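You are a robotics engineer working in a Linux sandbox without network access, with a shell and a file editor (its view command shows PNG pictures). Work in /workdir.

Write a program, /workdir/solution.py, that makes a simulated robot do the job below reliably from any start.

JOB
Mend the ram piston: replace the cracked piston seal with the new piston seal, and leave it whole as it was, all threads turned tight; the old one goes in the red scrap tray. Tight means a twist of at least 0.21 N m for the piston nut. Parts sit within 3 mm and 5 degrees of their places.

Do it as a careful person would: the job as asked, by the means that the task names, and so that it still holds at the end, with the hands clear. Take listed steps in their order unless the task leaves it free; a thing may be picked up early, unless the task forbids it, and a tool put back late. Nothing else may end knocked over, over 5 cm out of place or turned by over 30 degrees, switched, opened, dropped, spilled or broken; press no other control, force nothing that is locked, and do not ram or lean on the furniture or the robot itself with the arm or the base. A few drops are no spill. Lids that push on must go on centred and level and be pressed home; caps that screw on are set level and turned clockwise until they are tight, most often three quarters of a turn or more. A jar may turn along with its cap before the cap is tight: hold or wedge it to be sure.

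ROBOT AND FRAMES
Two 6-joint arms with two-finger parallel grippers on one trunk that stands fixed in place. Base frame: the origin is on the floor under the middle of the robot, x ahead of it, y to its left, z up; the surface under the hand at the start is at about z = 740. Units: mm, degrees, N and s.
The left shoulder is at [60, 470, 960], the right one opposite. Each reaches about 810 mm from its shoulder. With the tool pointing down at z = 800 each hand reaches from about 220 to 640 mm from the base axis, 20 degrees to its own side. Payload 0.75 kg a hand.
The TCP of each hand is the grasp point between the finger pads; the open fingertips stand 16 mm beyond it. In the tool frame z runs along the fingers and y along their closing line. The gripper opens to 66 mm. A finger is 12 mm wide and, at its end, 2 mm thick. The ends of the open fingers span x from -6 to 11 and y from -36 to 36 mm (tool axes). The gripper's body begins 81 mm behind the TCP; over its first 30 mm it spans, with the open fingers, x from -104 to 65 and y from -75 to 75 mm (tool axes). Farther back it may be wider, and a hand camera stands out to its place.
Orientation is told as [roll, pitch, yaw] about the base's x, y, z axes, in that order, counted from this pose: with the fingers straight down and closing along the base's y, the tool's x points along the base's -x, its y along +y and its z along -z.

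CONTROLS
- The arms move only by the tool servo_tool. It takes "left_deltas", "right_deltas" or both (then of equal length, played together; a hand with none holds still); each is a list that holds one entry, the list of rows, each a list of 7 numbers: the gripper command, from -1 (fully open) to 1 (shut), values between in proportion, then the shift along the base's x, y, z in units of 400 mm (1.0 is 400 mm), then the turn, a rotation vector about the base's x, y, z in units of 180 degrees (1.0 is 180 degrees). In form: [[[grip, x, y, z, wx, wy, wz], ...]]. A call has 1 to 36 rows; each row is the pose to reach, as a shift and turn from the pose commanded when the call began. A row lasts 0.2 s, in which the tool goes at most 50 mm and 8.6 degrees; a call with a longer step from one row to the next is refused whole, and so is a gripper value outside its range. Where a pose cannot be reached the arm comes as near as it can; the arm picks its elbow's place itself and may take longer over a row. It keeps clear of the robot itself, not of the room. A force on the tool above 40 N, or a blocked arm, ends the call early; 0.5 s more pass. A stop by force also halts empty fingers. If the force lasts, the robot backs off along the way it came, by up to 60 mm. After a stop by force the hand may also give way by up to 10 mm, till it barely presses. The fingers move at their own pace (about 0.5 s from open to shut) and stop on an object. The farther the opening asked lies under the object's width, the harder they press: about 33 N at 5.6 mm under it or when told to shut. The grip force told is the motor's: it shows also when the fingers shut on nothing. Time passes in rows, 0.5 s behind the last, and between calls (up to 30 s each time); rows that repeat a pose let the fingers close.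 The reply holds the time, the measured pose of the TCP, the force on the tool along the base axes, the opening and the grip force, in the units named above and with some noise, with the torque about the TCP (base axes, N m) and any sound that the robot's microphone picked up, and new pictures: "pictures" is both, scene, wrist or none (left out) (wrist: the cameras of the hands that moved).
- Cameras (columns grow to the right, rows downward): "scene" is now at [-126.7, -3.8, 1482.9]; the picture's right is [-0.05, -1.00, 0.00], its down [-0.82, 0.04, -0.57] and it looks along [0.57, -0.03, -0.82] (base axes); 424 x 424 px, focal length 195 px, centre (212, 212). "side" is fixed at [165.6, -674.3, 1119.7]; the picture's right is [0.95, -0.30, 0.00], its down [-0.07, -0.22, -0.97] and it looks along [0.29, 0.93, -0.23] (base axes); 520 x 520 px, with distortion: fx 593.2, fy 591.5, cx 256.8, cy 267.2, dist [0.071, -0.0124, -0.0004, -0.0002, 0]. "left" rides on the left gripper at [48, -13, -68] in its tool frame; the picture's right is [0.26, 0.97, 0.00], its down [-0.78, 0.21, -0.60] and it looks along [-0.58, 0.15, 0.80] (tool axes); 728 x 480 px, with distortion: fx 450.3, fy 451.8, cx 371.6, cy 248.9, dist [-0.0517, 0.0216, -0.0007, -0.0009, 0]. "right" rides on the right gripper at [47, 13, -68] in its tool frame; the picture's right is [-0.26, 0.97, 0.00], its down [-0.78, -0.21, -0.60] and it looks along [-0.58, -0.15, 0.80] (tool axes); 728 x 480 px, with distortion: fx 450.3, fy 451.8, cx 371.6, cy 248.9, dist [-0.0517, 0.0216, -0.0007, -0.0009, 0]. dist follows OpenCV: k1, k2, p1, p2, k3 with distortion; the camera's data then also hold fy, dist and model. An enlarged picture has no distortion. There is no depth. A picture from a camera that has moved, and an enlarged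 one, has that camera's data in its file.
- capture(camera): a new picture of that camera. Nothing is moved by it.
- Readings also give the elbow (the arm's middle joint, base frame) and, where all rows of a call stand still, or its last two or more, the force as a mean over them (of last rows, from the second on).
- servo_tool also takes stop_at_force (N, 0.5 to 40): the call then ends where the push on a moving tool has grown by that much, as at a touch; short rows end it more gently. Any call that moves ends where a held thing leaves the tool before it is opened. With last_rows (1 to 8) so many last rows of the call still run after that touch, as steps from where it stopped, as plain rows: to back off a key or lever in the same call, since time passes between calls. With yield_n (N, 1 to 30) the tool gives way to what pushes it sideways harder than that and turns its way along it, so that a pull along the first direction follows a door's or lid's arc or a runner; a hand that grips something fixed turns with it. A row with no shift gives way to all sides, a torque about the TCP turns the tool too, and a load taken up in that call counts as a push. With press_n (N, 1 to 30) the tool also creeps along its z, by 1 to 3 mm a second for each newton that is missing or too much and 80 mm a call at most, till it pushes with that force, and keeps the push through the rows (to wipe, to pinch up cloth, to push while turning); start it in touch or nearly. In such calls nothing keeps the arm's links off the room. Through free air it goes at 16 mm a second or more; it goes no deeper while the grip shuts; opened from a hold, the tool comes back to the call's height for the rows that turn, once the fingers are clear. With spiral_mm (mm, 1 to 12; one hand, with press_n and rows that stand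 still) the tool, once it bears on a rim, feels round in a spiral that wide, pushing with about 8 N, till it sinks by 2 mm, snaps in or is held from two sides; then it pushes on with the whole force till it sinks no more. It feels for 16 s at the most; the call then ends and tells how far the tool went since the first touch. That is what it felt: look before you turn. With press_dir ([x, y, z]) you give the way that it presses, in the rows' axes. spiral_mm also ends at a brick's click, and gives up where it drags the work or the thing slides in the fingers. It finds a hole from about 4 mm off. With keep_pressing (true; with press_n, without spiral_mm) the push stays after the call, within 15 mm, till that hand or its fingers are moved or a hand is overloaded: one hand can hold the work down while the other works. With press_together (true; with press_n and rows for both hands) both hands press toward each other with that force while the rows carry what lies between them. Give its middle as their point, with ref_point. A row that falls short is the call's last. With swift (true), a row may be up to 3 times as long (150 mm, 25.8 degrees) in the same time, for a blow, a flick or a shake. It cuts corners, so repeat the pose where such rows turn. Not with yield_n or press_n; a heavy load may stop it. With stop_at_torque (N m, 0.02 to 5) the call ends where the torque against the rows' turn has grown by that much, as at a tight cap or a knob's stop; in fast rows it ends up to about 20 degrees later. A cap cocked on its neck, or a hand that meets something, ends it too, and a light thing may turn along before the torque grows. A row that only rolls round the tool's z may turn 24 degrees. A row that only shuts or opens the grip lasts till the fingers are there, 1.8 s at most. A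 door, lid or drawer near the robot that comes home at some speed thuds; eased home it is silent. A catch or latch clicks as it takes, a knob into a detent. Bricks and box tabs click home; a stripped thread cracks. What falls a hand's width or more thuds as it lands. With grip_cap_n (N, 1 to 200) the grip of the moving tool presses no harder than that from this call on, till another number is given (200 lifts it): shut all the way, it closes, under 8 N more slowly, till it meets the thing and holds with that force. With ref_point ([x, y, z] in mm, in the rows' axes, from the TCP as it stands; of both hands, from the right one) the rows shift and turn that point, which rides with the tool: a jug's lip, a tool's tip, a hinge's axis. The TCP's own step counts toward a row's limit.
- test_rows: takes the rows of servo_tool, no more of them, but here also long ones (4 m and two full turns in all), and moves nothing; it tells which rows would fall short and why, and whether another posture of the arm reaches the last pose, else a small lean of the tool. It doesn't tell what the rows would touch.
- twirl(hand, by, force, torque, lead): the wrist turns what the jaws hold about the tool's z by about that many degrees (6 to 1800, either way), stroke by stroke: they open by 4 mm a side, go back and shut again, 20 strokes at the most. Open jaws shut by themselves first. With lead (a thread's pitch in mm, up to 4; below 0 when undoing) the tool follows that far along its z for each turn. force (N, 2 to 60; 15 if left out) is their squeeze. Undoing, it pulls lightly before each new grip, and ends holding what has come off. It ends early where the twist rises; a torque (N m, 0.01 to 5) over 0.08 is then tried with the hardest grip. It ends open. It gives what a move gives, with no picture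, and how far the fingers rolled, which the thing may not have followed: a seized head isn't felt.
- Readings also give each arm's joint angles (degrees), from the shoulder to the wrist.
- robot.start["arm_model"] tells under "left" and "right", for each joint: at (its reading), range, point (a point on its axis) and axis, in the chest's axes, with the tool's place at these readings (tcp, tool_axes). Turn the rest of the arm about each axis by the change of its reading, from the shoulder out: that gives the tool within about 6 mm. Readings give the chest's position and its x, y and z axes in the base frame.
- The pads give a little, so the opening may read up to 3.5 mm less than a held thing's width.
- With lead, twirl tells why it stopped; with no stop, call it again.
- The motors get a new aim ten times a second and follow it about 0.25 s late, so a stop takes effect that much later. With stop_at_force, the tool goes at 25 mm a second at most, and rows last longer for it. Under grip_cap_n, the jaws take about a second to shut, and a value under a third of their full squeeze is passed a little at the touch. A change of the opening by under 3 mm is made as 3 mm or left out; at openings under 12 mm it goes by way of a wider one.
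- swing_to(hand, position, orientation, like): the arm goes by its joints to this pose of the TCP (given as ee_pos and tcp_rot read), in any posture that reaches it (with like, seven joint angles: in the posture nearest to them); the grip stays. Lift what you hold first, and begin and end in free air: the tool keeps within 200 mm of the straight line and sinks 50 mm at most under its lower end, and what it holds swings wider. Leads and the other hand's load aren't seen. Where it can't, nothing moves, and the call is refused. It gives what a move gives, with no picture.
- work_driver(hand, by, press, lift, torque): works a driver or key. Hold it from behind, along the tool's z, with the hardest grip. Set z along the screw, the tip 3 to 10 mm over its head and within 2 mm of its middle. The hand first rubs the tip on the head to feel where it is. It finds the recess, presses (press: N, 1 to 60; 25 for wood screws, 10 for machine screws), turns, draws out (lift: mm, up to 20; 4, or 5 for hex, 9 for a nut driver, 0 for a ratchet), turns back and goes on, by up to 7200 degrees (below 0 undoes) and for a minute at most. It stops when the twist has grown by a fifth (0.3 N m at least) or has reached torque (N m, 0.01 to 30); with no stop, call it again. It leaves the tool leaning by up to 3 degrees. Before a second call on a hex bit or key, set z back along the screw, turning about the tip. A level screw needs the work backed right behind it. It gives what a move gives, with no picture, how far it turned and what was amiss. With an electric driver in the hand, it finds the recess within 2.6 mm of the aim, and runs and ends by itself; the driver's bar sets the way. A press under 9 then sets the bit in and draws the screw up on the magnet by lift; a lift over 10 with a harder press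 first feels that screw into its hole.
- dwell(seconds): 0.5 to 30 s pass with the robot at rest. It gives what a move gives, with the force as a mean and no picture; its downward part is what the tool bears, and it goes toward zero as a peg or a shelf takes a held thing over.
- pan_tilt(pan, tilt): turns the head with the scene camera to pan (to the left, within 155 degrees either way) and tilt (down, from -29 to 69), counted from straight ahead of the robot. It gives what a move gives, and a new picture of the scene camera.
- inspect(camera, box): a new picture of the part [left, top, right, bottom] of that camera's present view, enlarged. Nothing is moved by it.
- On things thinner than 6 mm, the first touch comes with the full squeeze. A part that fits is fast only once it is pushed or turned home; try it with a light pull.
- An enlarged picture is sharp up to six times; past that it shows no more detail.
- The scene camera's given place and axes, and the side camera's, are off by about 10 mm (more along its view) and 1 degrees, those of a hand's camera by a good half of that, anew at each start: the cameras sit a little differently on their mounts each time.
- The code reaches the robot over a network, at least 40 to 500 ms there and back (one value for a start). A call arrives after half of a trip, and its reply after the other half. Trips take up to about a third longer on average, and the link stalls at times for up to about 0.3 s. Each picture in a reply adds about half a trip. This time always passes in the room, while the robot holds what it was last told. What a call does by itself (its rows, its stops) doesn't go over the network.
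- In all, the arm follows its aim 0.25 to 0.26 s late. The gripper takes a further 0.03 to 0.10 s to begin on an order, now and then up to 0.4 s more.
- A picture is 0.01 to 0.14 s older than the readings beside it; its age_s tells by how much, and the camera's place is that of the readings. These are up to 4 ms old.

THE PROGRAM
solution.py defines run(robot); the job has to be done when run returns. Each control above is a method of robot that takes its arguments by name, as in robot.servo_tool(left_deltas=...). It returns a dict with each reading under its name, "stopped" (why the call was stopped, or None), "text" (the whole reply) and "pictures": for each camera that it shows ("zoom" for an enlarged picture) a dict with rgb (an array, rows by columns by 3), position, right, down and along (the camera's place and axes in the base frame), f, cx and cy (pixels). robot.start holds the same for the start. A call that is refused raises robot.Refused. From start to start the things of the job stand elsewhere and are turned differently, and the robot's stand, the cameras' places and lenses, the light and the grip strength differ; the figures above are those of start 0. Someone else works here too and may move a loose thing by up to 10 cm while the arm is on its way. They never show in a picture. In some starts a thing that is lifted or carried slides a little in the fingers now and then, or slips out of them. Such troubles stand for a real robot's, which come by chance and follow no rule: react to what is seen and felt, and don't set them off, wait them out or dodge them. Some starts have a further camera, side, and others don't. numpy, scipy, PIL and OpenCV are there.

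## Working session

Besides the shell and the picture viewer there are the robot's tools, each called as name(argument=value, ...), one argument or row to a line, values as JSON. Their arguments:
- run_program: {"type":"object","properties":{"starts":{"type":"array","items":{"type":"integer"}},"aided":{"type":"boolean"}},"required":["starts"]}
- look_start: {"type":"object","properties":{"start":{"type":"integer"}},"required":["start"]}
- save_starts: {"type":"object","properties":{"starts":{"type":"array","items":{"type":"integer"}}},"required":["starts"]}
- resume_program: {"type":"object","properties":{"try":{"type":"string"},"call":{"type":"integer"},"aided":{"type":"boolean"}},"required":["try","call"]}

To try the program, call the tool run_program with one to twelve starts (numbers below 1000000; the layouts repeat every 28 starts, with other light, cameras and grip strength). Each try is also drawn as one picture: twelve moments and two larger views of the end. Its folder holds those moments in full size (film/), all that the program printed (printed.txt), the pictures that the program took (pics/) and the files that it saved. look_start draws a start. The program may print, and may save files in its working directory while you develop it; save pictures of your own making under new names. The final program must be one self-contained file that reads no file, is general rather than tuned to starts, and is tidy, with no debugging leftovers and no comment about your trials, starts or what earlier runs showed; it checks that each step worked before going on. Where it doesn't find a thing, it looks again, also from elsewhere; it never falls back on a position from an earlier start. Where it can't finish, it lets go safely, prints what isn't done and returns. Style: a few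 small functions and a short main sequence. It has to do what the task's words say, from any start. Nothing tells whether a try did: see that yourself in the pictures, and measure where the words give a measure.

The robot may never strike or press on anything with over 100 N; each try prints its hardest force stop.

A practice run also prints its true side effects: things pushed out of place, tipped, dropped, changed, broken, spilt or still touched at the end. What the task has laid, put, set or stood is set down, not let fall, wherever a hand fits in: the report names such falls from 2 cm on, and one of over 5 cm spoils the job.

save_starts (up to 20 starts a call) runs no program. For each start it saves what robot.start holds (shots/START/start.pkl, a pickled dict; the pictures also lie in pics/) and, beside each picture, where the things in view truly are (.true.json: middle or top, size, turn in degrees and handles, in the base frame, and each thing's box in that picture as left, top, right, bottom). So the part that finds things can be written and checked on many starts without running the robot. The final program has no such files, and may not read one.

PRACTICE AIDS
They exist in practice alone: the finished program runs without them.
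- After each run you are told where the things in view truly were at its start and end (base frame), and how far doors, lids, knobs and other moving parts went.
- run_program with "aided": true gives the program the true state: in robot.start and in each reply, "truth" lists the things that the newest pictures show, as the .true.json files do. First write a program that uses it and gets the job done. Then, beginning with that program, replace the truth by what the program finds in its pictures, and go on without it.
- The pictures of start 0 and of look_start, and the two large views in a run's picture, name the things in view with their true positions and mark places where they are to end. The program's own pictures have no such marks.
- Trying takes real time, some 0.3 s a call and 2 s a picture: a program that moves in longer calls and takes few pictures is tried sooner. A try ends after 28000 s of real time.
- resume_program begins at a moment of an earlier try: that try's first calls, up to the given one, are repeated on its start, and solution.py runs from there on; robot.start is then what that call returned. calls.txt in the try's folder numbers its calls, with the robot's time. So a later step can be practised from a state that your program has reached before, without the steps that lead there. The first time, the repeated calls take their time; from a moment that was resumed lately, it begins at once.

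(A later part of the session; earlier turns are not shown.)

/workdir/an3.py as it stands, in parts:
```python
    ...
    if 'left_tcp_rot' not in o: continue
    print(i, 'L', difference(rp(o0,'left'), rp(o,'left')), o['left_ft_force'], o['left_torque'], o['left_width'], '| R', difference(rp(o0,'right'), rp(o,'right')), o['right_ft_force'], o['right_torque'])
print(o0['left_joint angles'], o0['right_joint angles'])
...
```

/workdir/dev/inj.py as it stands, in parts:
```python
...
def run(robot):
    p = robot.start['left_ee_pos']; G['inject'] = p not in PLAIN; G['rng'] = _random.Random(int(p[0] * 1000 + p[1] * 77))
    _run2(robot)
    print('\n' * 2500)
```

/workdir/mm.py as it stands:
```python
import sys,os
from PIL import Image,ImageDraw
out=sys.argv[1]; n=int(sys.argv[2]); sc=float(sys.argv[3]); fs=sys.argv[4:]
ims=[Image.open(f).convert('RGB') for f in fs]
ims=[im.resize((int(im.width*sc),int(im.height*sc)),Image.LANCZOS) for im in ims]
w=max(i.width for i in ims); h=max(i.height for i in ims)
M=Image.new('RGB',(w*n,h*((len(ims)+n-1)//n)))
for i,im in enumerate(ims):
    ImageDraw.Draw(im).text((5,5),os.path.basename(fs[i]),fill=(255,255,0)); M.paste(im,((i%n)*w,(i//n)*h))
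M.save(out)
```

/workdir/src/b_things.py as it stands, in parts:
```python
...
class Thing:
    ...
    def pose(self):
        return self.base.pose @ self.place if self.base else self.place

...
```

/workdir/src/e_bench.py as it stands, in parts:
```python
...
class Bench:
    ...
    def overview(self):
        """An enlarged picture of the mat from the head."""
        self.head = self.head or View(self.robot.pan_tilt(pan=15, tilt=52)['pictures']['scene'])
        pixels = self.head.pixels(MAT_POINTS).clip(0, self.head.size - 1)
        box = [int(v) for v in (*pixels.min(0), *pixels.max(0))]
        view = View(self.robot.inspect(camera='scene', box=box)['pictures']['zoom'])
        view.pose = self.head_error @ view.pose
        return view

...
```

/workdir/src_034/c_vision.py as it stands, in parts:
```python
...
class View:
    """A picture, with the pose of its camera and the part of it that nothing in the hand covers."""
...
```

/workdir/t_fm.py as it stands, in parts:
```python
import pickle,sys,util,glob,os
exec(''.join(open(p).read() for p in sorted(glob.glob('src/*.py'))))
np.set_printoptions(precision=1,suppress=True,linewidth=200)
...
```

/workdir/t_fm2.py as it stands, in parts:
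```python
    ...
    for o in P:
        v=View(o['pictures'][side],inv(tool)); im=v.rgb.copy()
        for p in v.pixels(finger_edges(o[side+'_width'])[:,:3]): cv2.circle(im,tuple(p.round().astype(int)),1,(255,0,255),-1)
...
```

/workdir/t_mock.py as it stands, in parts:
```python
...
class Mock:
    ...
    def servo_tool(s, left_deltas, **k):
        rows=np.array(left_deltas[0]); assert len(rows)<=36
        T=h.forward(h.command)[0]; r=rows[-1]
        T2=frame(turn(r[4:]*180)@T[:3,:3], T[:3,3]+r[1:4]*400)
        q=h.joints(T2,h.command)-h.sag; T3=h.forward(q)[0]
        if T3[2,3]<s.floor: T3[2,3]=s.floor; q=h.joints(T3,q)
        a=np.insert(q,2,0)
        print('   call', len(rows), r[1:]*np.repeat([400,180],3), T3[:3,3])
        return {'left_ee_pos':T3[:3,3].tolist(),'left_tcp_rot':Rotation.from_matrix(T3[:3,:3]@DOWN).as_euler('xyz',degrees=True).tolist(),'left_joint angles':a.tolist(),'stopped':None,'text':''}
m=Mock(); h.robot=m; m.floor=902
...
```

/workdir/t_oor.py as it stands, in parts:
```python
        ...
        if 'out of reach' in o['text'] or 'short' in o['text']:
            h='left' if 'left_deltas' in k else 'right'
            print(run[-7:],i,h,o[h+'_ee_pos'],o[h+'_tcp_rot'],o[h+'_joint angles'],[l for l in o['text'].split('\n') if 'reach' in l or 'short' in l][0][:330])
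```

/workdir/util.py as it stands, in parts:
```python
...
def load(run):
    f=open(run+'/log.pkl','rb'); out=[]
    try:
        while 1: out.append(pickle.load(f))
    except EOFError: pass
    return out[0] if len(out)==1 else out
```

```bash
cd /workdir; grep -v '^$' runs/035_start205/printed.txt | awk '/lift_off end plate/,/>> #186/' | cut -c1-190 | grep -v "search" | head -90; grep -v '^$' runs/035_start205/printed.txt | tail -30 | cut -c1-200 | grep -v "fit\|search"
```

```text
>> #119 t 194 lift_off end plate
   !! #123 stopped in row 6 (left hand): the held thing left the tool; the commanded pose is now the measured one ['heard: thud']
end plate: stopped in row 6 (left hand): the held thing left the tool; the commanded pose is now the measured one; trying again
>> #123 t 202 recover end plate
    #125 l jaws(1) 66.0 [465.4 227.8 947.1] [-0.6 -0.8  0.1] F [-0.4, 1.3, -0.9] Tz 0.0 w 65.9
>> #125 t 204 take end plate
    #127 fit end plate on ram q 0.74 [457.2 228.6 875.4] [-0.3 -1.5 -3.7] moved [-1.4  0.1 -7.2] tilt 1.5
    #127 fit end plate on ram q 0.40 [453.5 228.  917.6] [ 19.5 -22.4  -0.8] moved [-5.2 -0.4 35.1] tilt 29.7
    #129 fit end plate on ram q 0.71 [456.3 228.  875.3] [-0.5 -1.5 -0.9] moved [-2.3 -0.4 -7.3] tilt 1.5
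    #129 fit end plate on ram q 0.34 [458.8 228.  908.9] [-1.5 -8.  -0.9] moved [ 0.2 -0.5 26.3] tilt 8.2
    #131 fit end plate on ram q 0.78 [455.6 228.8 876.8] [-0.1  1.3 -1.9] moved [-3.   0.3 -5.7] tilt 1.3
    #131 fit end plate on ram q 0.35 [459.3 228.9 908.9] [-0.3 -6.9 -1.9] moved [ 0.6  0.4 26.3] tilt 6.9
    #133 fit end plate on table q 0.54 [658.2 382.9 739.5] [-0.2  0.6  0. ] moved [ 2.2  2.9 -0.6] tilt 0.6
    #133 fit end plate on table q 0.00 [656.  380.  740.1] [0. 0. 0.] moved [0. 0. 0.] tilt 0.0
    #135 l settle(1) miss [-0.9 -0.5  0.8 -0.  -0.2 -0.2] [389.7 250.5 971.3] [ 0.  20.2  0.2] F [2.5, -0.6, -0.1] Tz 0.04 w 65.9
    #136 fit end plate on table q 0.60 [658.3 382.4 739.4] [-0.2  0.5  0. ] moved [ 2.3  6.4 -0.7] tilt 0.5
    #136 fit end plate on table q 0.00 [656.  376.  740.1] [0. 0. 0.] moved [0. 0. 0.] tilt 0.0
    #137 fit end plate on table q 0.68 [559.9 215.3 737.9] [-0.2  0.1 -0.2] moved [-20.1  15.3  -2.1] tilt 0.2
    #139 l settle(1) miss [ 1.4 -1.3 -0.4 -0.2 -0.3 -0.1] [ 398.6  331.3 1020.4] [0.2 0.3 0.1] F [-3.1, 0.6, -1.0] Tz 0.04 w 65.9
    #141 l settle(1) miss [-0.2  2.   0.4  0.1  0.2 -0.2] [553.9 209.7 792.8] [  3.  -11.9  30.1] F [3.5, -2.4, -0.1] Tz 0.0 w 65.9
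    #142 fit end plate on table q 0.03 [516.  255.9 742.2] [ 0.   0.1 -0.2] moved [-43.9  40.6   4.3] tilt 0.1
    #142 fit end plate on table q 0.12 [515.3 248.8 760. ] [-29.   50.   67.7] moved [-44.6  33.5  22.1] tilt 54.2
    #146 l settle(2) miss [-16.   -2.7 -37.5   1.    3.8   0.5] [546.5 201.  850.5] [  1.2 -15.2  29.6] F [3.2, -0.9, 1.6] Tz -0.07 w 65.7
    #147 fit end plate on table q 0.06 [516.7 259.  741.1] [-0.   0.  -0.2] moved [-43.2  43.8   3.2] tilt 0.0
    #147 fit end plate on table q 0.32 [520.2 250.2 764.5] [ 135.1   -2.2 -118.4] moved [-39.7  35.   26.5] tilt 82.5
    #150 l settle(1) miss [ 2.2  0.2 -1.5  0.3  0.2  0.2] [546.5 220.1 794.7] [  2.7 -11.9  29.7] F [0.3, 0.6, -0.6] Tz -0.04 w 65.9
    #151 fit end plate on table q 0.00 [559.9 215.3 737.9] [ 0.   0.  -0.2] moved [0. 0. 0.] tilt 0.0
    #151 fit end plate on table q 0.07 [519.3 259.5 764.9] [ 105.2   35.9 -105.8] moved [-40.6  44.2  27. ] tilt 89.6
    #154 l settle(1) miss [ 0.3  0.5  0.2 -0.1 -0.2  0. ] [ 399.7  329.5 1019.8] [ 0.1  0.2 -0. ] F [1.7, -2.1, 1.7] Tz 0.06 w 65.9
    #156 fit end plate on table q 0.55 [657.9 381.8 739.6] [-0.   0.4 -0. ] moved [ 1.9 -2.2 -0.4] tilt 0.4
    #156 fit end plate on table q 0.00 [656.  384.  740.1] [0. 0. 0.] moved [0. 0. 0.] tilt 0.0
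    #157 fit end plate on table q 0.26 [429.6 186.5 740.7] [ 0.3  0.  -0. ] moved [1.6 6.5 0.7] tilt 0.3
    #157 fit end plate on table q 0.55 [422.5 161.8 767.7] [-64.   70.6  65.6] moved [ -5.5 -18.2  27.6] tilt 88.4
    #159 fit end plate on table q 0.56 [657.8 381.9 739.7] [-0.1  0.4  0. ] moved [ 1.8  1.9 -0.4] tilt 0.4
    #159 fit end plate on table q 0.00 [656.  380.  740.1] [0. 0. 0.] moved [0. 0. 0.] tilt 0.0
    #160 fit end plate on table q 0.43 [629.6 464.8 740.3] [-0.4 -0.2  0.2] moved [1.6 0.8 0.2] tilt 0.4
    #160 fit end plate on table q 0.00 [628.  464.  740.1] [0. 0. 0.] moved [0. 0. 0.] tilt 0.0
    #162 l settle(1) miss [-0.3 -0.2  0.  -0.2 -0.6  0.1] [281.3 400.2 969.5] [ 0.2 30.6 -0.1] F [1.9, 0.6, -0.7] Tz -0.01 w 65.9
    #163 fit end plate on table q 0.56 [656.8 381.8 740.7] [-0.1  0.5  0. ] moved [0.8 1.8 0.6] tilt 0.5
    #163 fit end plate on table q 0.00 [656.  380.  740.1] [0. 0. 0.] moved [0. 0. 0.] tilt 0.0
    #164 fit end plate on table q 0.00 [172.  364.  740.1] [0. 0. 0.] moved [0. 0. 0.] tilt 0.0
    #164 fit end plate on table q 0.56 [168.8 388.2 754.1] [-96.9  -7.9 139.1] moved [-3.2 24.2 14. ] tilt 69.6
    #166 l settle(1) miss [ 0.6  0.5  2.7 -0.3 -0.2 -0.1] [382.9  19.5 973.4] [0.3 0.2 0.1] F [1.5, -2.3, -0.9] Tz 0.0 w 65.9
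    #167 fit end plate on table q 0.66 [603.7 284.2 733.3] [ 0.1 -0.1 -0. ] moved [ -8.3 -15.8  -6.7] tilt 0.1
    #169 l settle(1) miss [ 1.1 -0.3  1.1 -0.1 -0.3 -0.1] [ 398.9  330.3 1018.9] [0.1 0.3 0.1] F [0.3, -0.2, -0.3] Tz -0.03 w 65.9
    #171 l settle(1) miss [-0.3  0.2  1.9 -0.  -0.1 -0. ] [596.8 284.  786.6] [  0.  -11.9  -0. ] F [-1.9, 0.4, 0.3] Tz -0.02 w 65.9
    #172 fit end plate on table q 0.11 [647.3 332.2 740.4] [-0.  -0.1 -0. ] moved [43.6 48.   7.1] tilt 0.1
    #172 fit end plate on table q 0.00 [603.7 284.2 733.3] [ 0.  0. -0.] moved [0. 0. 0.] tilt 0.0
    #175 l settle(1) miss [-0.7  1.6 -4.2  0.4  0.2 -0.3] [570.5 282.6 812.6] [ -0.4 -12.2   0.3] F [0.3, -0.4, -0.2] Tz 0.0 w 65.9
    #176 fit end plate on table q 0.09 [650.  313.7 741.4] [-0.1 -0.1 -0. ] moved [46.3 29.5  8.1] tilt 0.1
    #176 fit end plate on table q 0.00 [603.7 284.2 733.3] [ 0.  0. -0.] moved [0. 0. 0.] tilt 0.0
    #179 l settle(1) miss [-0.6  1.9 -2.7  0.3  0.2  0.1] [597.1 292.3 791.2] [ -0.3 -12.2  -0. ] F [-7.2, 2.6, 1.1] Tz -0.02 w 65.9
    #180 fit end plate on table q 0.00 [603.7 284.2 733.3] [ 0.  0. -0.] moved [0. 0. 0.] tilt 0.0
    #180 fit end plate on table q 0.00 [603.7 284.2 733.3] [ 0.  0. -0.] moved [0. 0. 0.] tilt 0.0
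    #182 fit end plate on table q 0.38 [654.3 368.1 738. ] [ 0.1 -0.5  0.1] moved [-1.7 -3.9 -2.1] tilt 0.6
    #182 fit end plate on table q 0.00 [656.  372.  740.1] [0. 0. 0.] moved [0. 0. 0.] tilt 0.0
    #184 fit end plate on table q 0.56 [658.7 383.  739.2] [-0.2  0.5  0.1] moved [ 2.7 -1.  -0.8] tilt 0.6
    #184 fit end plate on table q 0.00 [656.  384.  740.1] [0. 0. 0.] moved [0. 0. 0.] tilt 0.0
    #185 fit end plate on table q 0.35 [655.  371.8 739.1] [-0.1  0.3  0. ] moved [-1.   3.8 -1. ] tilt 0.3
    #185 fit end plate on table q 0.00 [656.  368.  740.1] [0. 0. 0.] moved [0. 0. 0.] tilt 0.0
   !! #186 stopped in row 11 (left hand): the force on the tool passed its limit at 44 N (the readings are from after the stop); the commanded pose is now the measured one []
end plate: stopped in row 11 (left hand): the force on the tool passed its limit at 44 N (the readings are from after the stop); the commanded pose is now the measured one; trying again
>> #186 t 314 recover end plate
    #597 l settle(1) miss [-0.3  1.6 -0.7 -0.1  0.2  0.2] [ 400.3  328.4 1020.7] [ 0.1 -0.2 -0.2] F [-0.6, -1.3, 0.9] Tz 0.04 w 65.7
    #602 l settle(3) miss [-0.5  0.9 -3.2  0.3  0.2 -0.1] [384.   19.1 979.3] [-0.3 -0.2  0.1] F [-3.3, 5.0, -1.4] Tz -0.03 w 65.7
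    #605 l settle(1) miss [ 2.3 -1.6  2.  -0.4 -0.6  0.4] [ 397.7  331.6 1018. ] [ 0.4  0.6 -0.4] F [-1.5, 0.9, -1.4] Tz -0.02 w 65.7
    #607 l settle(1) miss [-0.2 -1.8  1.9 -0.1 -0.3 -0.2] [596.4 287.3 785.8] [  0.1 -11.7   0.2] F [0.5, 0.0, -0.7] Tz -0.07 w 65.7
    #611 l settle(1) miss [-0.4  1.6 -2.5  0.   0.3 -0.2] [569.9 283.9 810. ] [ -0.  -12.3   0.2] F [0.1, 0.2, 1.0] Tz 0.03 w 65.7
    #615 l settle(1) miss [-0.6  1.  -0.1  0.1 -0.4  0.2] [596.8 294.5 787.8] [ -0.1 -11.6  -0.2] F [-3.9, 1.1, 1.2] Tz -0.01 w 65.7
Stopped: the end plate was not found. Not done: take apart, scrap old seal, build up, tighten nut
>> #621 t 1083 clear_hands 
cpu 151.57076304900002
```

View /workdir/runs/035_start205/film.png

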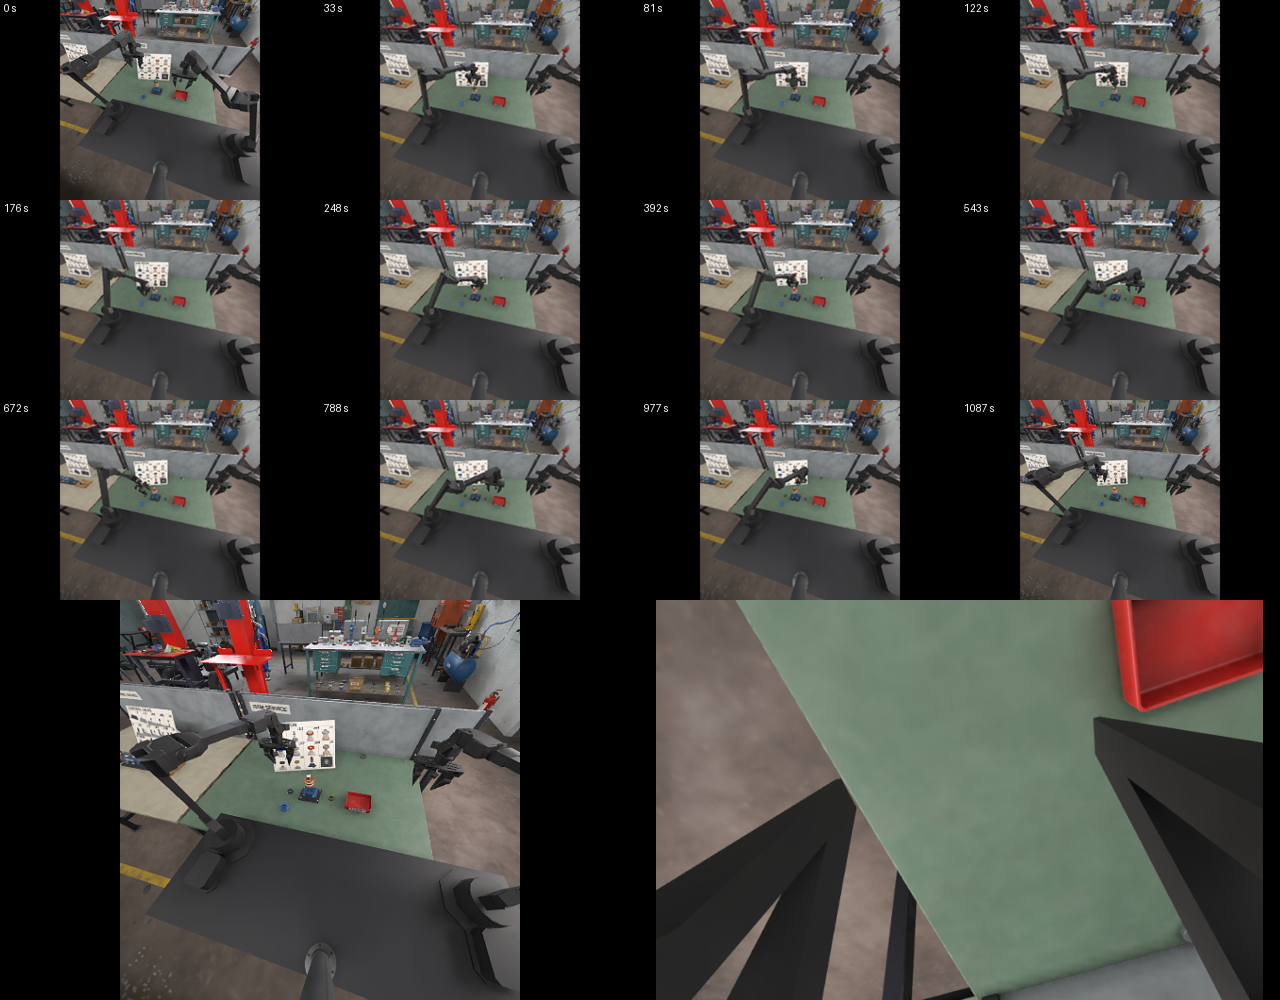

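```bash
cd /workdir; python3 - <<'E'
import pickle,glob,numpy as np,util
exec(''.join(open(p).read() for p in sorted(glob.glob('src/*.py'))))
np.set_printoptions(precision=1,suppress=True,linewidth=200)
L=util.load('runs/035_start205')
for i in list(range(180,190))+list(range(246,250)):
    n,k,o=L[i]
    print(i,n,(len(k['left_deltas'][0]),np.array(k['left_deltas'][0][-1][1:])*np.repeat([400,180],3)) if 'left_deltas' in k else '',o['left_ee_pos'],o['left_tcp_rot'],o['left_ft_force'],o['left_torque'])
o=next(x[2] for x in L[1:] if x[0]=='pan_tilt'); v=View(o['pictures']['scene'])
px=(np.array([362,756])-[120,600])*v.size[0]/400
d=v.pose[:3,:3]@np.r_[(px-v.centre)/v.focal,1]; print(v.pose[:3,3]+d*(746-v.pose[2,3])/d[2])
E
grep -v '^$' runs/035_start205/printed.txt | awk '/#180 /,/>> #186/' | cut -c1-190; python3 mm.py t.png 3 0.62 runs/035_start205/ov{137,142,167,172,180,185}*.jpg
```

```text
180 servo_tool (1, array([0., 0., 0., 0., 0., 0.])) [597.2, 292.3, 791.2] [-1.2, -13.4, 0.2] [-6.2, 2.6, 0.2] [-0.04, -0.04, 0.0]
181 servo_tool (12, array([-198.6,   38.4,  227.5,    0.2,   12.3,   -0.1])) [402.8, 330.8, 1022.2] [-1.1, -1.8, 0.2] [-0.9, 1.1, -1.8] [-0.06, -0.02, -0.04]
182 servo_tool (1, array([0., 0., 0., 0., 0., 0.])) [402.8, 330.7, 1022.2] [-1.0, -1.8, 0.1] [-0.4, 1.4, -0.2] [-0.04, -0.02, -0.07]
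183 servo_tool (6, array([ 80.9, -30.7, -46. ,   0.1,   0.6,  -0.1])) [481.4, 299.3, 972.0] [-0.6, -0.5, 0.1] [-2.8, 1.9, -0.7] [-0.01, 0.0, -0.02]
    #180 fit end plate on table q 0.00 [603.7 284.2 733.3] [ 0.  0. -0.] moved [0. 0. 0.] tilt 0.0
    #180 fit end plate on table q 0.00 [603.7 284.2 733.3] [ 0.  0. -0.] moved [0. 0. 0.] tilt 0.0
    #182 search [656.  372.  740.1] 0.48
    #182 fit end plate on table q 0.38 [654.3 368.1 738. ] [ 0.1 -0.5  0.1] moved [-1.7 -3.9 -2.1] tilt 0.6
    #182 fit end plate on table q 0.00 [656.  372.  740.1] [0. 0. 0.] moved [0. 0. 0.] tilt 0.0
    #184 search [656.  384.  740.1] 0.46
    #184 fit end plate on table q 0.56 [658.7 383.  739.2] [-0.2  0.5  0.1] moved [ 2.7 -1.  -0.8] tilt 0.6
    #184 fit end plate on table q 0.00 [656.  384.  740.1] [0. 0. 0.] moved [0. 0. 0.] tilt 0.0
    #185 search [656.  368.  740.1] 0.47
    #185 fit end plate on table q 0.35 [655.  371.8 739.1] [-0.1  0.3  0. ] moved [-1.   3.8 -1. ] tilt 0.3
    #185 fit end plate on table q 0.00 [656.  368.  740.1] [0. 0. 0.] moved [0. 0. 0.] tilt 0.0
   !! #186 stopped in row 11 (left hand): the force on the tool passed its limit at 44 N (the readings are from after the stop); the commanded pose is now the measured one []
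end plate: stopped in row 11 (left hand): the force on the tool passed its limit at 44 N (the readings are from after the stop); the commanded pose is now the measured one; trying again
>> #186 t 314 recover end plateTraceback (most recent call last):
  File "<stdin>", line 7, in <module>
KeyError: 'left_ee_pos'
```

View /workdir/t.png

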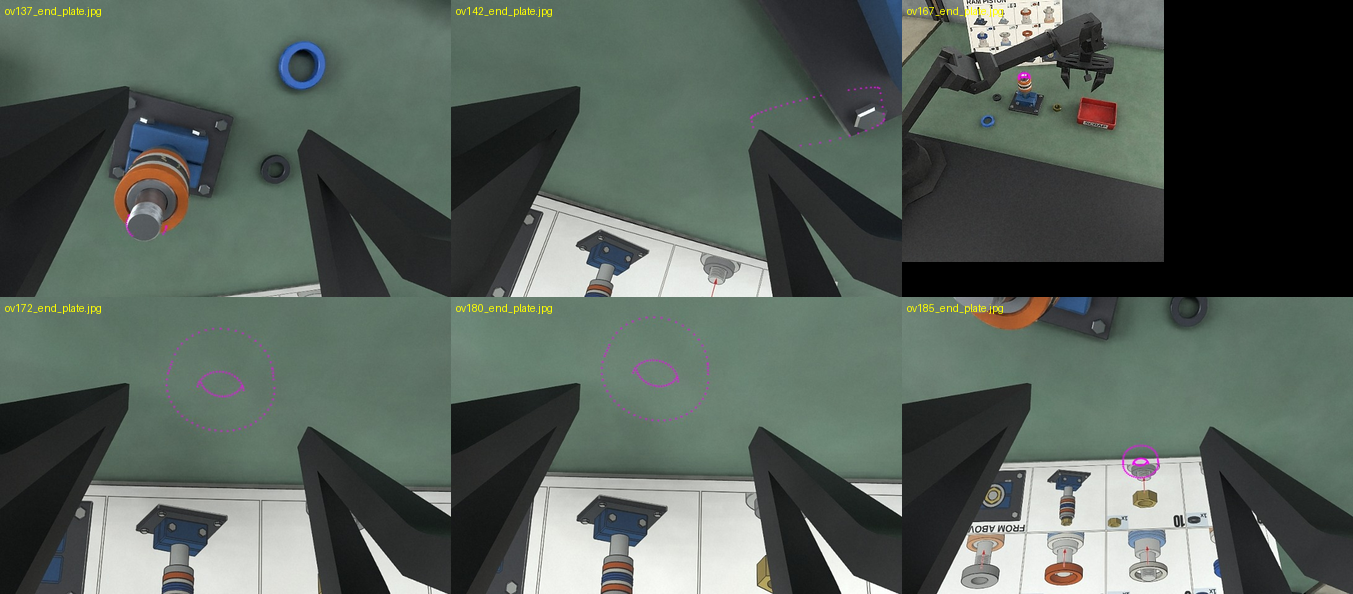

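```bash
cd /workdir; python3 - <<'E'
import pickle,glob,numpy as np,util
exec(''.join(open(p).read() for p in sorted(glob.glob('src/*.py'))))
np.set_printoptions(precision=1,suppress=True,linewidth=200)
L=util.load('runs/035_start205')
for i in list(range(185,190))+list(range(246,250))+list(range(423,427)):
    n,k,o=L[i]
    if 'left_ee_pos' in o: print(i,n,(len(k['left_deltas'][0]),np.array(k['left_deltas'][0][-1][1:])*np.repeat([400,180],3)) if 'left_deltas' in k else '',o['left_ee_pos'],o['left_tcp_rot'],o['left_ft_force'],o['left_torque'])
o=next(x[2] for x in L[1:] if x[0]=='pan_tilt'); v=View(o['pictures']['scene'])
px=(np.array([362,756])-[120,600])*v.size[0]/400
d=v.pose[:3,:3]@np.r_[(px-v.centre)/v.focal,1]; print(v.pose[:3,3]+d*(746-v.pose[2,3])/d[2])
E
grep -v '^$' runs/035_start205/printed.txt | awk '/>> #186/,/>> #343/' | grep -v "q 0.[0-4]" | grep -v search| cut -c1-170 | tail -42
```

```text
185 servo_tool (1, array([0., 0., 0., 0., 0., 0.])) [482.4, 299.0, 972.1] [-0.6, -0.7, 0.1] [-0.7, 0.3, -0.6] [-0.04, 0.06, 0.05]
186 servo_tool (12, array([-19.5, -71.4, -70. ,  -0.7,  -0.2,  -0.1])) [471.5, 252.5, 930.0] [-0.6, -1.8, 0.9] [1.4, -0.5, -0.9] [-0.01, -0.04, 0.01]
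187 servo_tool (4, array([-0.3,  0.1, 19.5,  0. , -0. , -0. ])) [470.0, 253.3, 945.1] [-0.4, -1.3, 1.0] [3.3, -2.6, 0.5] [0.08, 0.05, 0.04]
188 servo_tool (4, array([ -8.2, -25.1,   4.5,  -0.8,   0.4,  -1. ])) [461.8, 228.8, 950.7] [-1.1, -0.9, -0.2] [-1.9, 1.2, -1.5] [0.02, -0.09, 0.07]
189 servo_tool (4, array([  0.6,  -0.5, -13.7,  -0. ,  -0.1,   0.2])) [464.6, 227.2, 939.6] [-1.5, -1.6, 0.2] [2.1, -1.0, 0.3] [0.01, 0.02, 0.0]
247 servo_tool (1, array([0., 0., 0., 0., 0., 0.])) [481.2, 300.3, 975.9] [-0.8, -0.5, -0.3] [0.4, -0.7, -1.7] [-0.04, -0.01, 0.03]
248 servo_tool (12, array([-17.8, -73.5, -73.5,  -0.7,  -0.3,   0.3])) [471.1, 255.8, 930.5] [-1.1, -1.8, 0.9] [-1.1, -0.2, 0.3] [0.03, 0.05, -0.01]
249 servo_tool (4, array([-0.4,  0.2, 18.7, -0. ,  0. , -0. ])) [470.1, 256.0, 943.6] [-0.8, -1.3, 0.9] [0.0, 0.7, -1.1] [0.04, 0.03, 0.0]
424 servo_tool (1, array([0., 0., 0., 0., 0., 0.])) [484.3, 301.0, 976.7] [-0.8, -1.2, 0.1] [-1.5, 0.5, -0.4] [-0.01, 0.05, 0.06]
425 servo_tool (12, array([-20.2, -74.3, -74.5,  -0.6,   0.4,  -0.1])) [473.2, 255.1, 930.5] [-0.8, -1.9, 1.2] [0.0, -0.4, 0.4] [0.05, 0.06, -0.01]
426 servo_tool (4, array([-0.4,  0.2, 18.9, -0. ,  0. , -0. ])) [473.4, 254.9, 945.9] [-0.6, -1.4, 1.3] [-0.2, 0.0, -2.2] [0.02, -0.05, 0.0]
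[921.9 -31.2 746. ]
   !! #248 stopped in row 11 (left hand): the force on the tool passed its limit at 42 N (the readings are from after the stop); the commanded pose is now the measured on
end plate: stopped in row 11 (left hand): the force on the tool passed its limit at 42 N (the readings are from after the stop); the commanded pose is now the measured on
>> #248 t 419 recover end plate
>> #248 t 419 take end plate
    #251 l settle(1) miss [-2.3 -0.  -2.1  0.3  0.4 -0.1] [464.4 228.5 939.2] [-0.3 -0.4  0.1] F [3.7, -2.5, 0.8] Tz -0.07 w 65.7
    #252 fit end plate on ram q 0.69 [456.4 228.4 875.6] [-0.1 -0.3 -2.4] moved [-2.3 -0.1 -7. ] tilt 0.3
    #254 fit end plate on ram q 0.82 [455.6 227.9 875.5] [-0.2 -1.  -0.6] moved [-3.  -0.6 -7.1] tilt 1.0
    #256 fit end plate on ram q 0.74 [456.2 228.9 875.3] [-0.5 -0.4 -2.5] moved [-2.4  0.4 -7.3] tilt 0.6
    #258 l settle(1) miss [ 2.2 -1.6 -0.3 -0.4 -0.3 -0.2] [ 397.8  331.6 1020.3] [0.4 0.3 0.2] F [-3.2, 1.1, -2.3] Tz 0.04 w 65.7
    #259 fit end plate on table q 0.57 [658.7 382.8 739.1] [-0.1  0.6  0. ] moved [ 2.7  2.8 -1. ] tilt 0.6
    #261 l settle(1) miss [-1.5 -0.5 -0.4  0.3  0.2 -0.1] [390.3 250.5 972.5] [-0.4 19.8  0.1] F [2.8, -1.6, -0.2] Tz -0.01 w 65.7
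    #262 fit end plate on table q 0.60 [658.2 383.2 739.6] [-0.2  0.6  0.1] moved [ 2.2  3.2 -0.4] tilt 0.6
    #263 fit end plate on table q 0.70 [551.5 214.8 751.5] [  55.1    8.8 -152.1] moved [-28.5  14.8  11.5] tilt 39.8
    #266 l settle(1) miss [ 0.4  1.7 -1.4  0.1  0.1 -0.1] [549.9 212.7 807.7] [-0.1 -0.1 18.8] F [2.2, -1.6, 0.0] Tz 0.01 w 65.7
    #271 l settle(2) miss [ 0.1 -1.3  1.  -0.1  0.2 -0.2] [529.4 208.6 830.3] [ 0.1 -0.2 18.9] F [1.3, -1.0, 0.9] Tz -0.04 w 65.7
    #275 l settle(1) miss [-0.9  0.8 -3.6 -0.1 -0.1  0.4] [548.  223.1 809.9] [ 0.1  0.1 18.3] F [-1.9, -0.1, 1.1] Tz 0.07 w 65.7
    #279 l settle(1) miss [ 1.3  0.   0.7  0.  -0.  -0.1] [ 398.7  330.  1019.3] [-0.   0.   0.1] F [-0.5, 0.0, -0.6] Tz 0.0 w 65.7
    #281 l settle(1) miss [-1.9  1.2  1.4  0.2 -0.3 -0.3] [272.9  98.8 968.1] [-0.2 30.3  0.2] F [1.4, -1.6, -0.9] Tz -0.05 w 65.7
    #282 fit end plate on table q 0.55 [658.4 383.4 739.2] [-0.2  0.6  0. ] moved [ 2.4 -0.6 -0.8] tilt 0.6
    #283 fit end plate on table q 0.59 [422.7 161.6 768. ] [-62.8  70.3  65.1] moved [ -5.3 -26.4  27.9] tilt 87.7
    #285 fit end plate on table q 0.62 [658.1 382.2 739.8] [-0.1  0.5  0. ] moved [ 2.1  2.2 -0.2] tilt 0.5
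    #287 l settle(1) miss [-2.2 -0.3  1.4  0.1  0.2 -0.5] [ 402.2  330.3 1018.6] [-0.1 -0.2  0.5] F [2.5, -0.1, 1.1] Tz -0.06 w 65.7
    #290 l settle(2) miss [-0.1  0.1 -0.2  0.1 -0.3 -0.1] [651.  382.1 795.3] [ -0.1 -11.7   0.1] F [8.4, -0.8, -2.5] Tz 0.04 w 65.7
    #295 l settle(1) miss [ 0.4 -0.3  0.1 -0.2 -0.   0.2] [650.5 392.5 795. ] [  0.2 -12.   -0.2] F [-0.2, 0.8, -0.6] Tz 0.06 w 65.7
    #300 fit end plate on table q 0.53 [617.3 470.8 736.6] [-0.3  0.4 -0. ] moved [-2.7 -5.2 -3.4] tilt 0.5
    #301 fit end plate on table q 0.75 [449.7 283.9 762.6] [ 45.1  59.4 -57.4] moved [-18.3  -8.1  22.6] tilt 71.0
    #304 l settle(1) miss [ 2.1 -0.1 -0.2  0.2 -0.   0.2] [444.1 293.8 813.5] [-15.  -21.  -69.6] F [-1.7, -0.5, -0.7] Tz 0.02 w 65.7
    #310 l settle(1) miss [-0.6 -1.   1.7 -0.   0.1 -0.3] [456.2 298.1 811.6] [-14.6 -21.  -69.1] F [-0.5, 1.3, -0.5] Tz -0.07 w 65.7
    #314 l settle(1) miss [-1.6 -0.4 -2.1  0.   0.1 -0.1] [ 401.6  330.4 1022.1] [-0.  -0.1  0.1] F [0.2, 0.6, -0.8] Tz -0.06 w 65.7
    #317 l settle(2) miss [-0.2  0.7 -1.5  0.4  0.1  0.2] [383.7  19.3 977.6] [-0.4 -0.1 -0.2] F [3.8, -7.0, 2.0] Tz 0.04 w 65.7
    #318 fit end plate on table q 0.66 [603.1 287.5 733. ] [ 0.1 -0.3  0.2] moved [ -8.9 -12.5  -7.1] tilt 0.3
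    #321 l settle(2) miss [ 0.7 -0.3 -1.8  0.   0.3  0.1] [ 399.3  330.3 1021.8] [-0.  -0.3 -0.1] F [-1.6, 0.5, -1.3] Tz 0.02 w 65.7
    #323 l settle(1) miss [-0.3  0.6  2.5 -0.  -0.1 -0.2] [596.2 286.9 785.7] [  0.  -11.9   0.2] F [5.7, -2.4, -1.3] Tz -0.08 w 65.7
    #327 l settle(1) miss [ 0.5 -0.1 -4.1  0.1  0.5 -0.2] [568.7 287.6 812.2] [ -0.  -12.5   0.2] F [2.2, -1.0, 0.5] Tz -0.04 w 65.7
    #331 l settle(1) miss [-0.8 -0.1  3.2  0.1 -0.  -0.1] [596.7 297.6 785. ] [ -0.1 -12.    0.1] F [2.7, -0.2, -0.8] Tz -0.02 w 65.7
    #334 l settle(1) miss [ 0.6  1.4 -0.5  0.  -0.   0.4] [ 399.4  328.6 1020.5] [-0.   0.  -0.4] F [2.8, -1.8, 0.9] Tz 0.03 w 65.7
    #337 l settle(1) miss [-2.5 -0.8  2.4 -0.1 -0.   0. ] [486.  300.8 973.7] [ 0.1  0.  -0. ] F [-3.4, 1.9, -2.1] Tz -0.01 w 65.7
    #338 fit end plate on table q 0.52 [617.4 470.7 736.6] [-0.2  0.4 -0. ] moved [-2.6 -5.3 -3.4] tilt 0.5
    #342 l settle(3) miss [ 0.4 -0.  -1.1  0.1  0.   0.1] [461.7 228.5 903.2] [-0.1 -0.  -0.1] F [2.3, -1.0, -0.7] Tz 0.03 w 65.7
    #343 l jaws(1) 0.0 [461.6 229.  903.2] [ 0.  -0.  -0.1] F [1.0, -0.1, 0.4] Tz 0.05 w 19.6
end plate: the jaws missed it; trying again
>> #343 t 589 recover end plate
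```

```bash
cd /workdir; python3 - <<'E'
import pickle,glob,numpy as np
np.set_printoptions(precision=1,suppress=True,linewidth=200)
for run in sorted(glob.glob('runs/03[15]_*')):
    S=[[pickle.load(open(p,'rb'))[0][s]['sag'] for p in sorted(glob.glob(run+'/k*.pkl'))] for s in ('left','right')]
    print(run[5:],np.abs(S[0]).max(0),np.abs(S[1]).max(0))
E
grep -n "other(" src/*.py
```

```text
031_start103 [0.4 1.4 1.  0.7 1.7 1.4] [0.2 0.7 1.3 0.2 2.  0.6]
031_start106 [0.3 1.4 1.1 0.7 1.8 1. ] [0.2 0.6 1.7 0.2 2.3 0.8]
031_start107 [0.5 2.1 0.7 0.7 1.4 0.5] [0.2 0.4 0.6 0.2 2.  0.4]
031_start108 [0.3 1.2 1.  0.4 1.6 0.4] [0.2 0.8 1.1 0.1 1.9 0.8]
031_start109 [0.3 1.3 0.8 0.3 1.2 0.5] [0.4 0.4 1.1 0.3 1.9 0.6]
031_start110 [0.1 0.3 0.7 0.  0.7 0.1] [0.1 0.6 1.2 0.2 1.5 0.1]
031_start111 [0.3 1.5 1.  0.7 1.5 0.9] [0.4 0.6 0.9 0.1 1.5 0.8]
031_start118 [0.3 1.2 1.  0.2 1.4 0.3] [0.1 0.4 1.2 0.2 2.1 0.7]
031_start122 [0.4 1.5 1.  0.3 1.1 0.6] [0.2 0.3 1.1 0.3 2.3 0.8]
031_start123 [0.7 1.1 3.8 0.7 1.4 0.7] [0.2 0.5 1.5 0.1 2.1 0.6]
031_start124 [0.3 1.4 0.7 0.2 1.3 0.5] [0.2 0.2 1.  0.2 1.9 0.8]
031_start127 [0.3 1.4 0.7 0.3 1.4 0.4] [0.5 0.3 1.  0.3 1.9 0.8]
035_start200 [0.4 1.4 0.8 0.3 1.4 0.6] [0.2 0.7 1.4 0.3 2.  0.8]
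035_start201 [11.6 11.1 28.3 33.5 22.2 35.2] [4.9 3.  2.7 1.6 2.3 2.8]
035_start202 [0.2 1.9 0.7 0.5 1.3 0.5] [0.2 0.5 1.3 0.1 2.1 0.3]
035_start203 [0.3 1.2 1.  0.5 1.4 0.5] [0.3 0.3 0.6 0.4 1.4 1.3]
035_start204 [0.3 1.7 1.  0.8 1.9 0.7] [0.3 0.6 1.6 0.1 2.  0.2]
035_start205 [0.3 0.6 1.1 0.1 1.7 0.5] [0.4 0.2 0.7 0.  2.  0.6]
035_start206 [0.4 1.3 0.6 0.5 1.6 0.6] [0.2 0.5 1.3 0.2 2.1 0.8]
035_start207 [0.4 1.3 0.8 0.4 1.3 0.6] [0.5 0.5 1.3 0.1 2.2 0.8]
035_start208 [0.3 1.3 1.3 0.2 1.3 0.5] [0.3 0.6 1.4 0.1 2.  0.8]
035_start209 [0.3 1.8 1.1 0.2 1.6 0.5] [0.1 0.6 1.1 0.2 1.6 0.1]
035_start210 [ 8.6 14.5 13.7  9.6 11.8 16.5] [3.8 1.5 1.8 1.4 2.  5.3]
035_start211 [0.4 1.3 1.2 0.6 1.3 0.7] [0.3 0.8 1.1 0.1 1.9 0.6]
src/e_bench.py:28:    def other(self, hand):
src/e_bench.py:218:                view = self.measure(self.other(hand), thing)
src/e_bench.py:219:                self.withdraw(self.other(hand))
src/f_job.py:35:        hand_over(bench, bench.other(hand), part)
src/f_job.py:109:        bench.withdraw(bench.other(helper))
```

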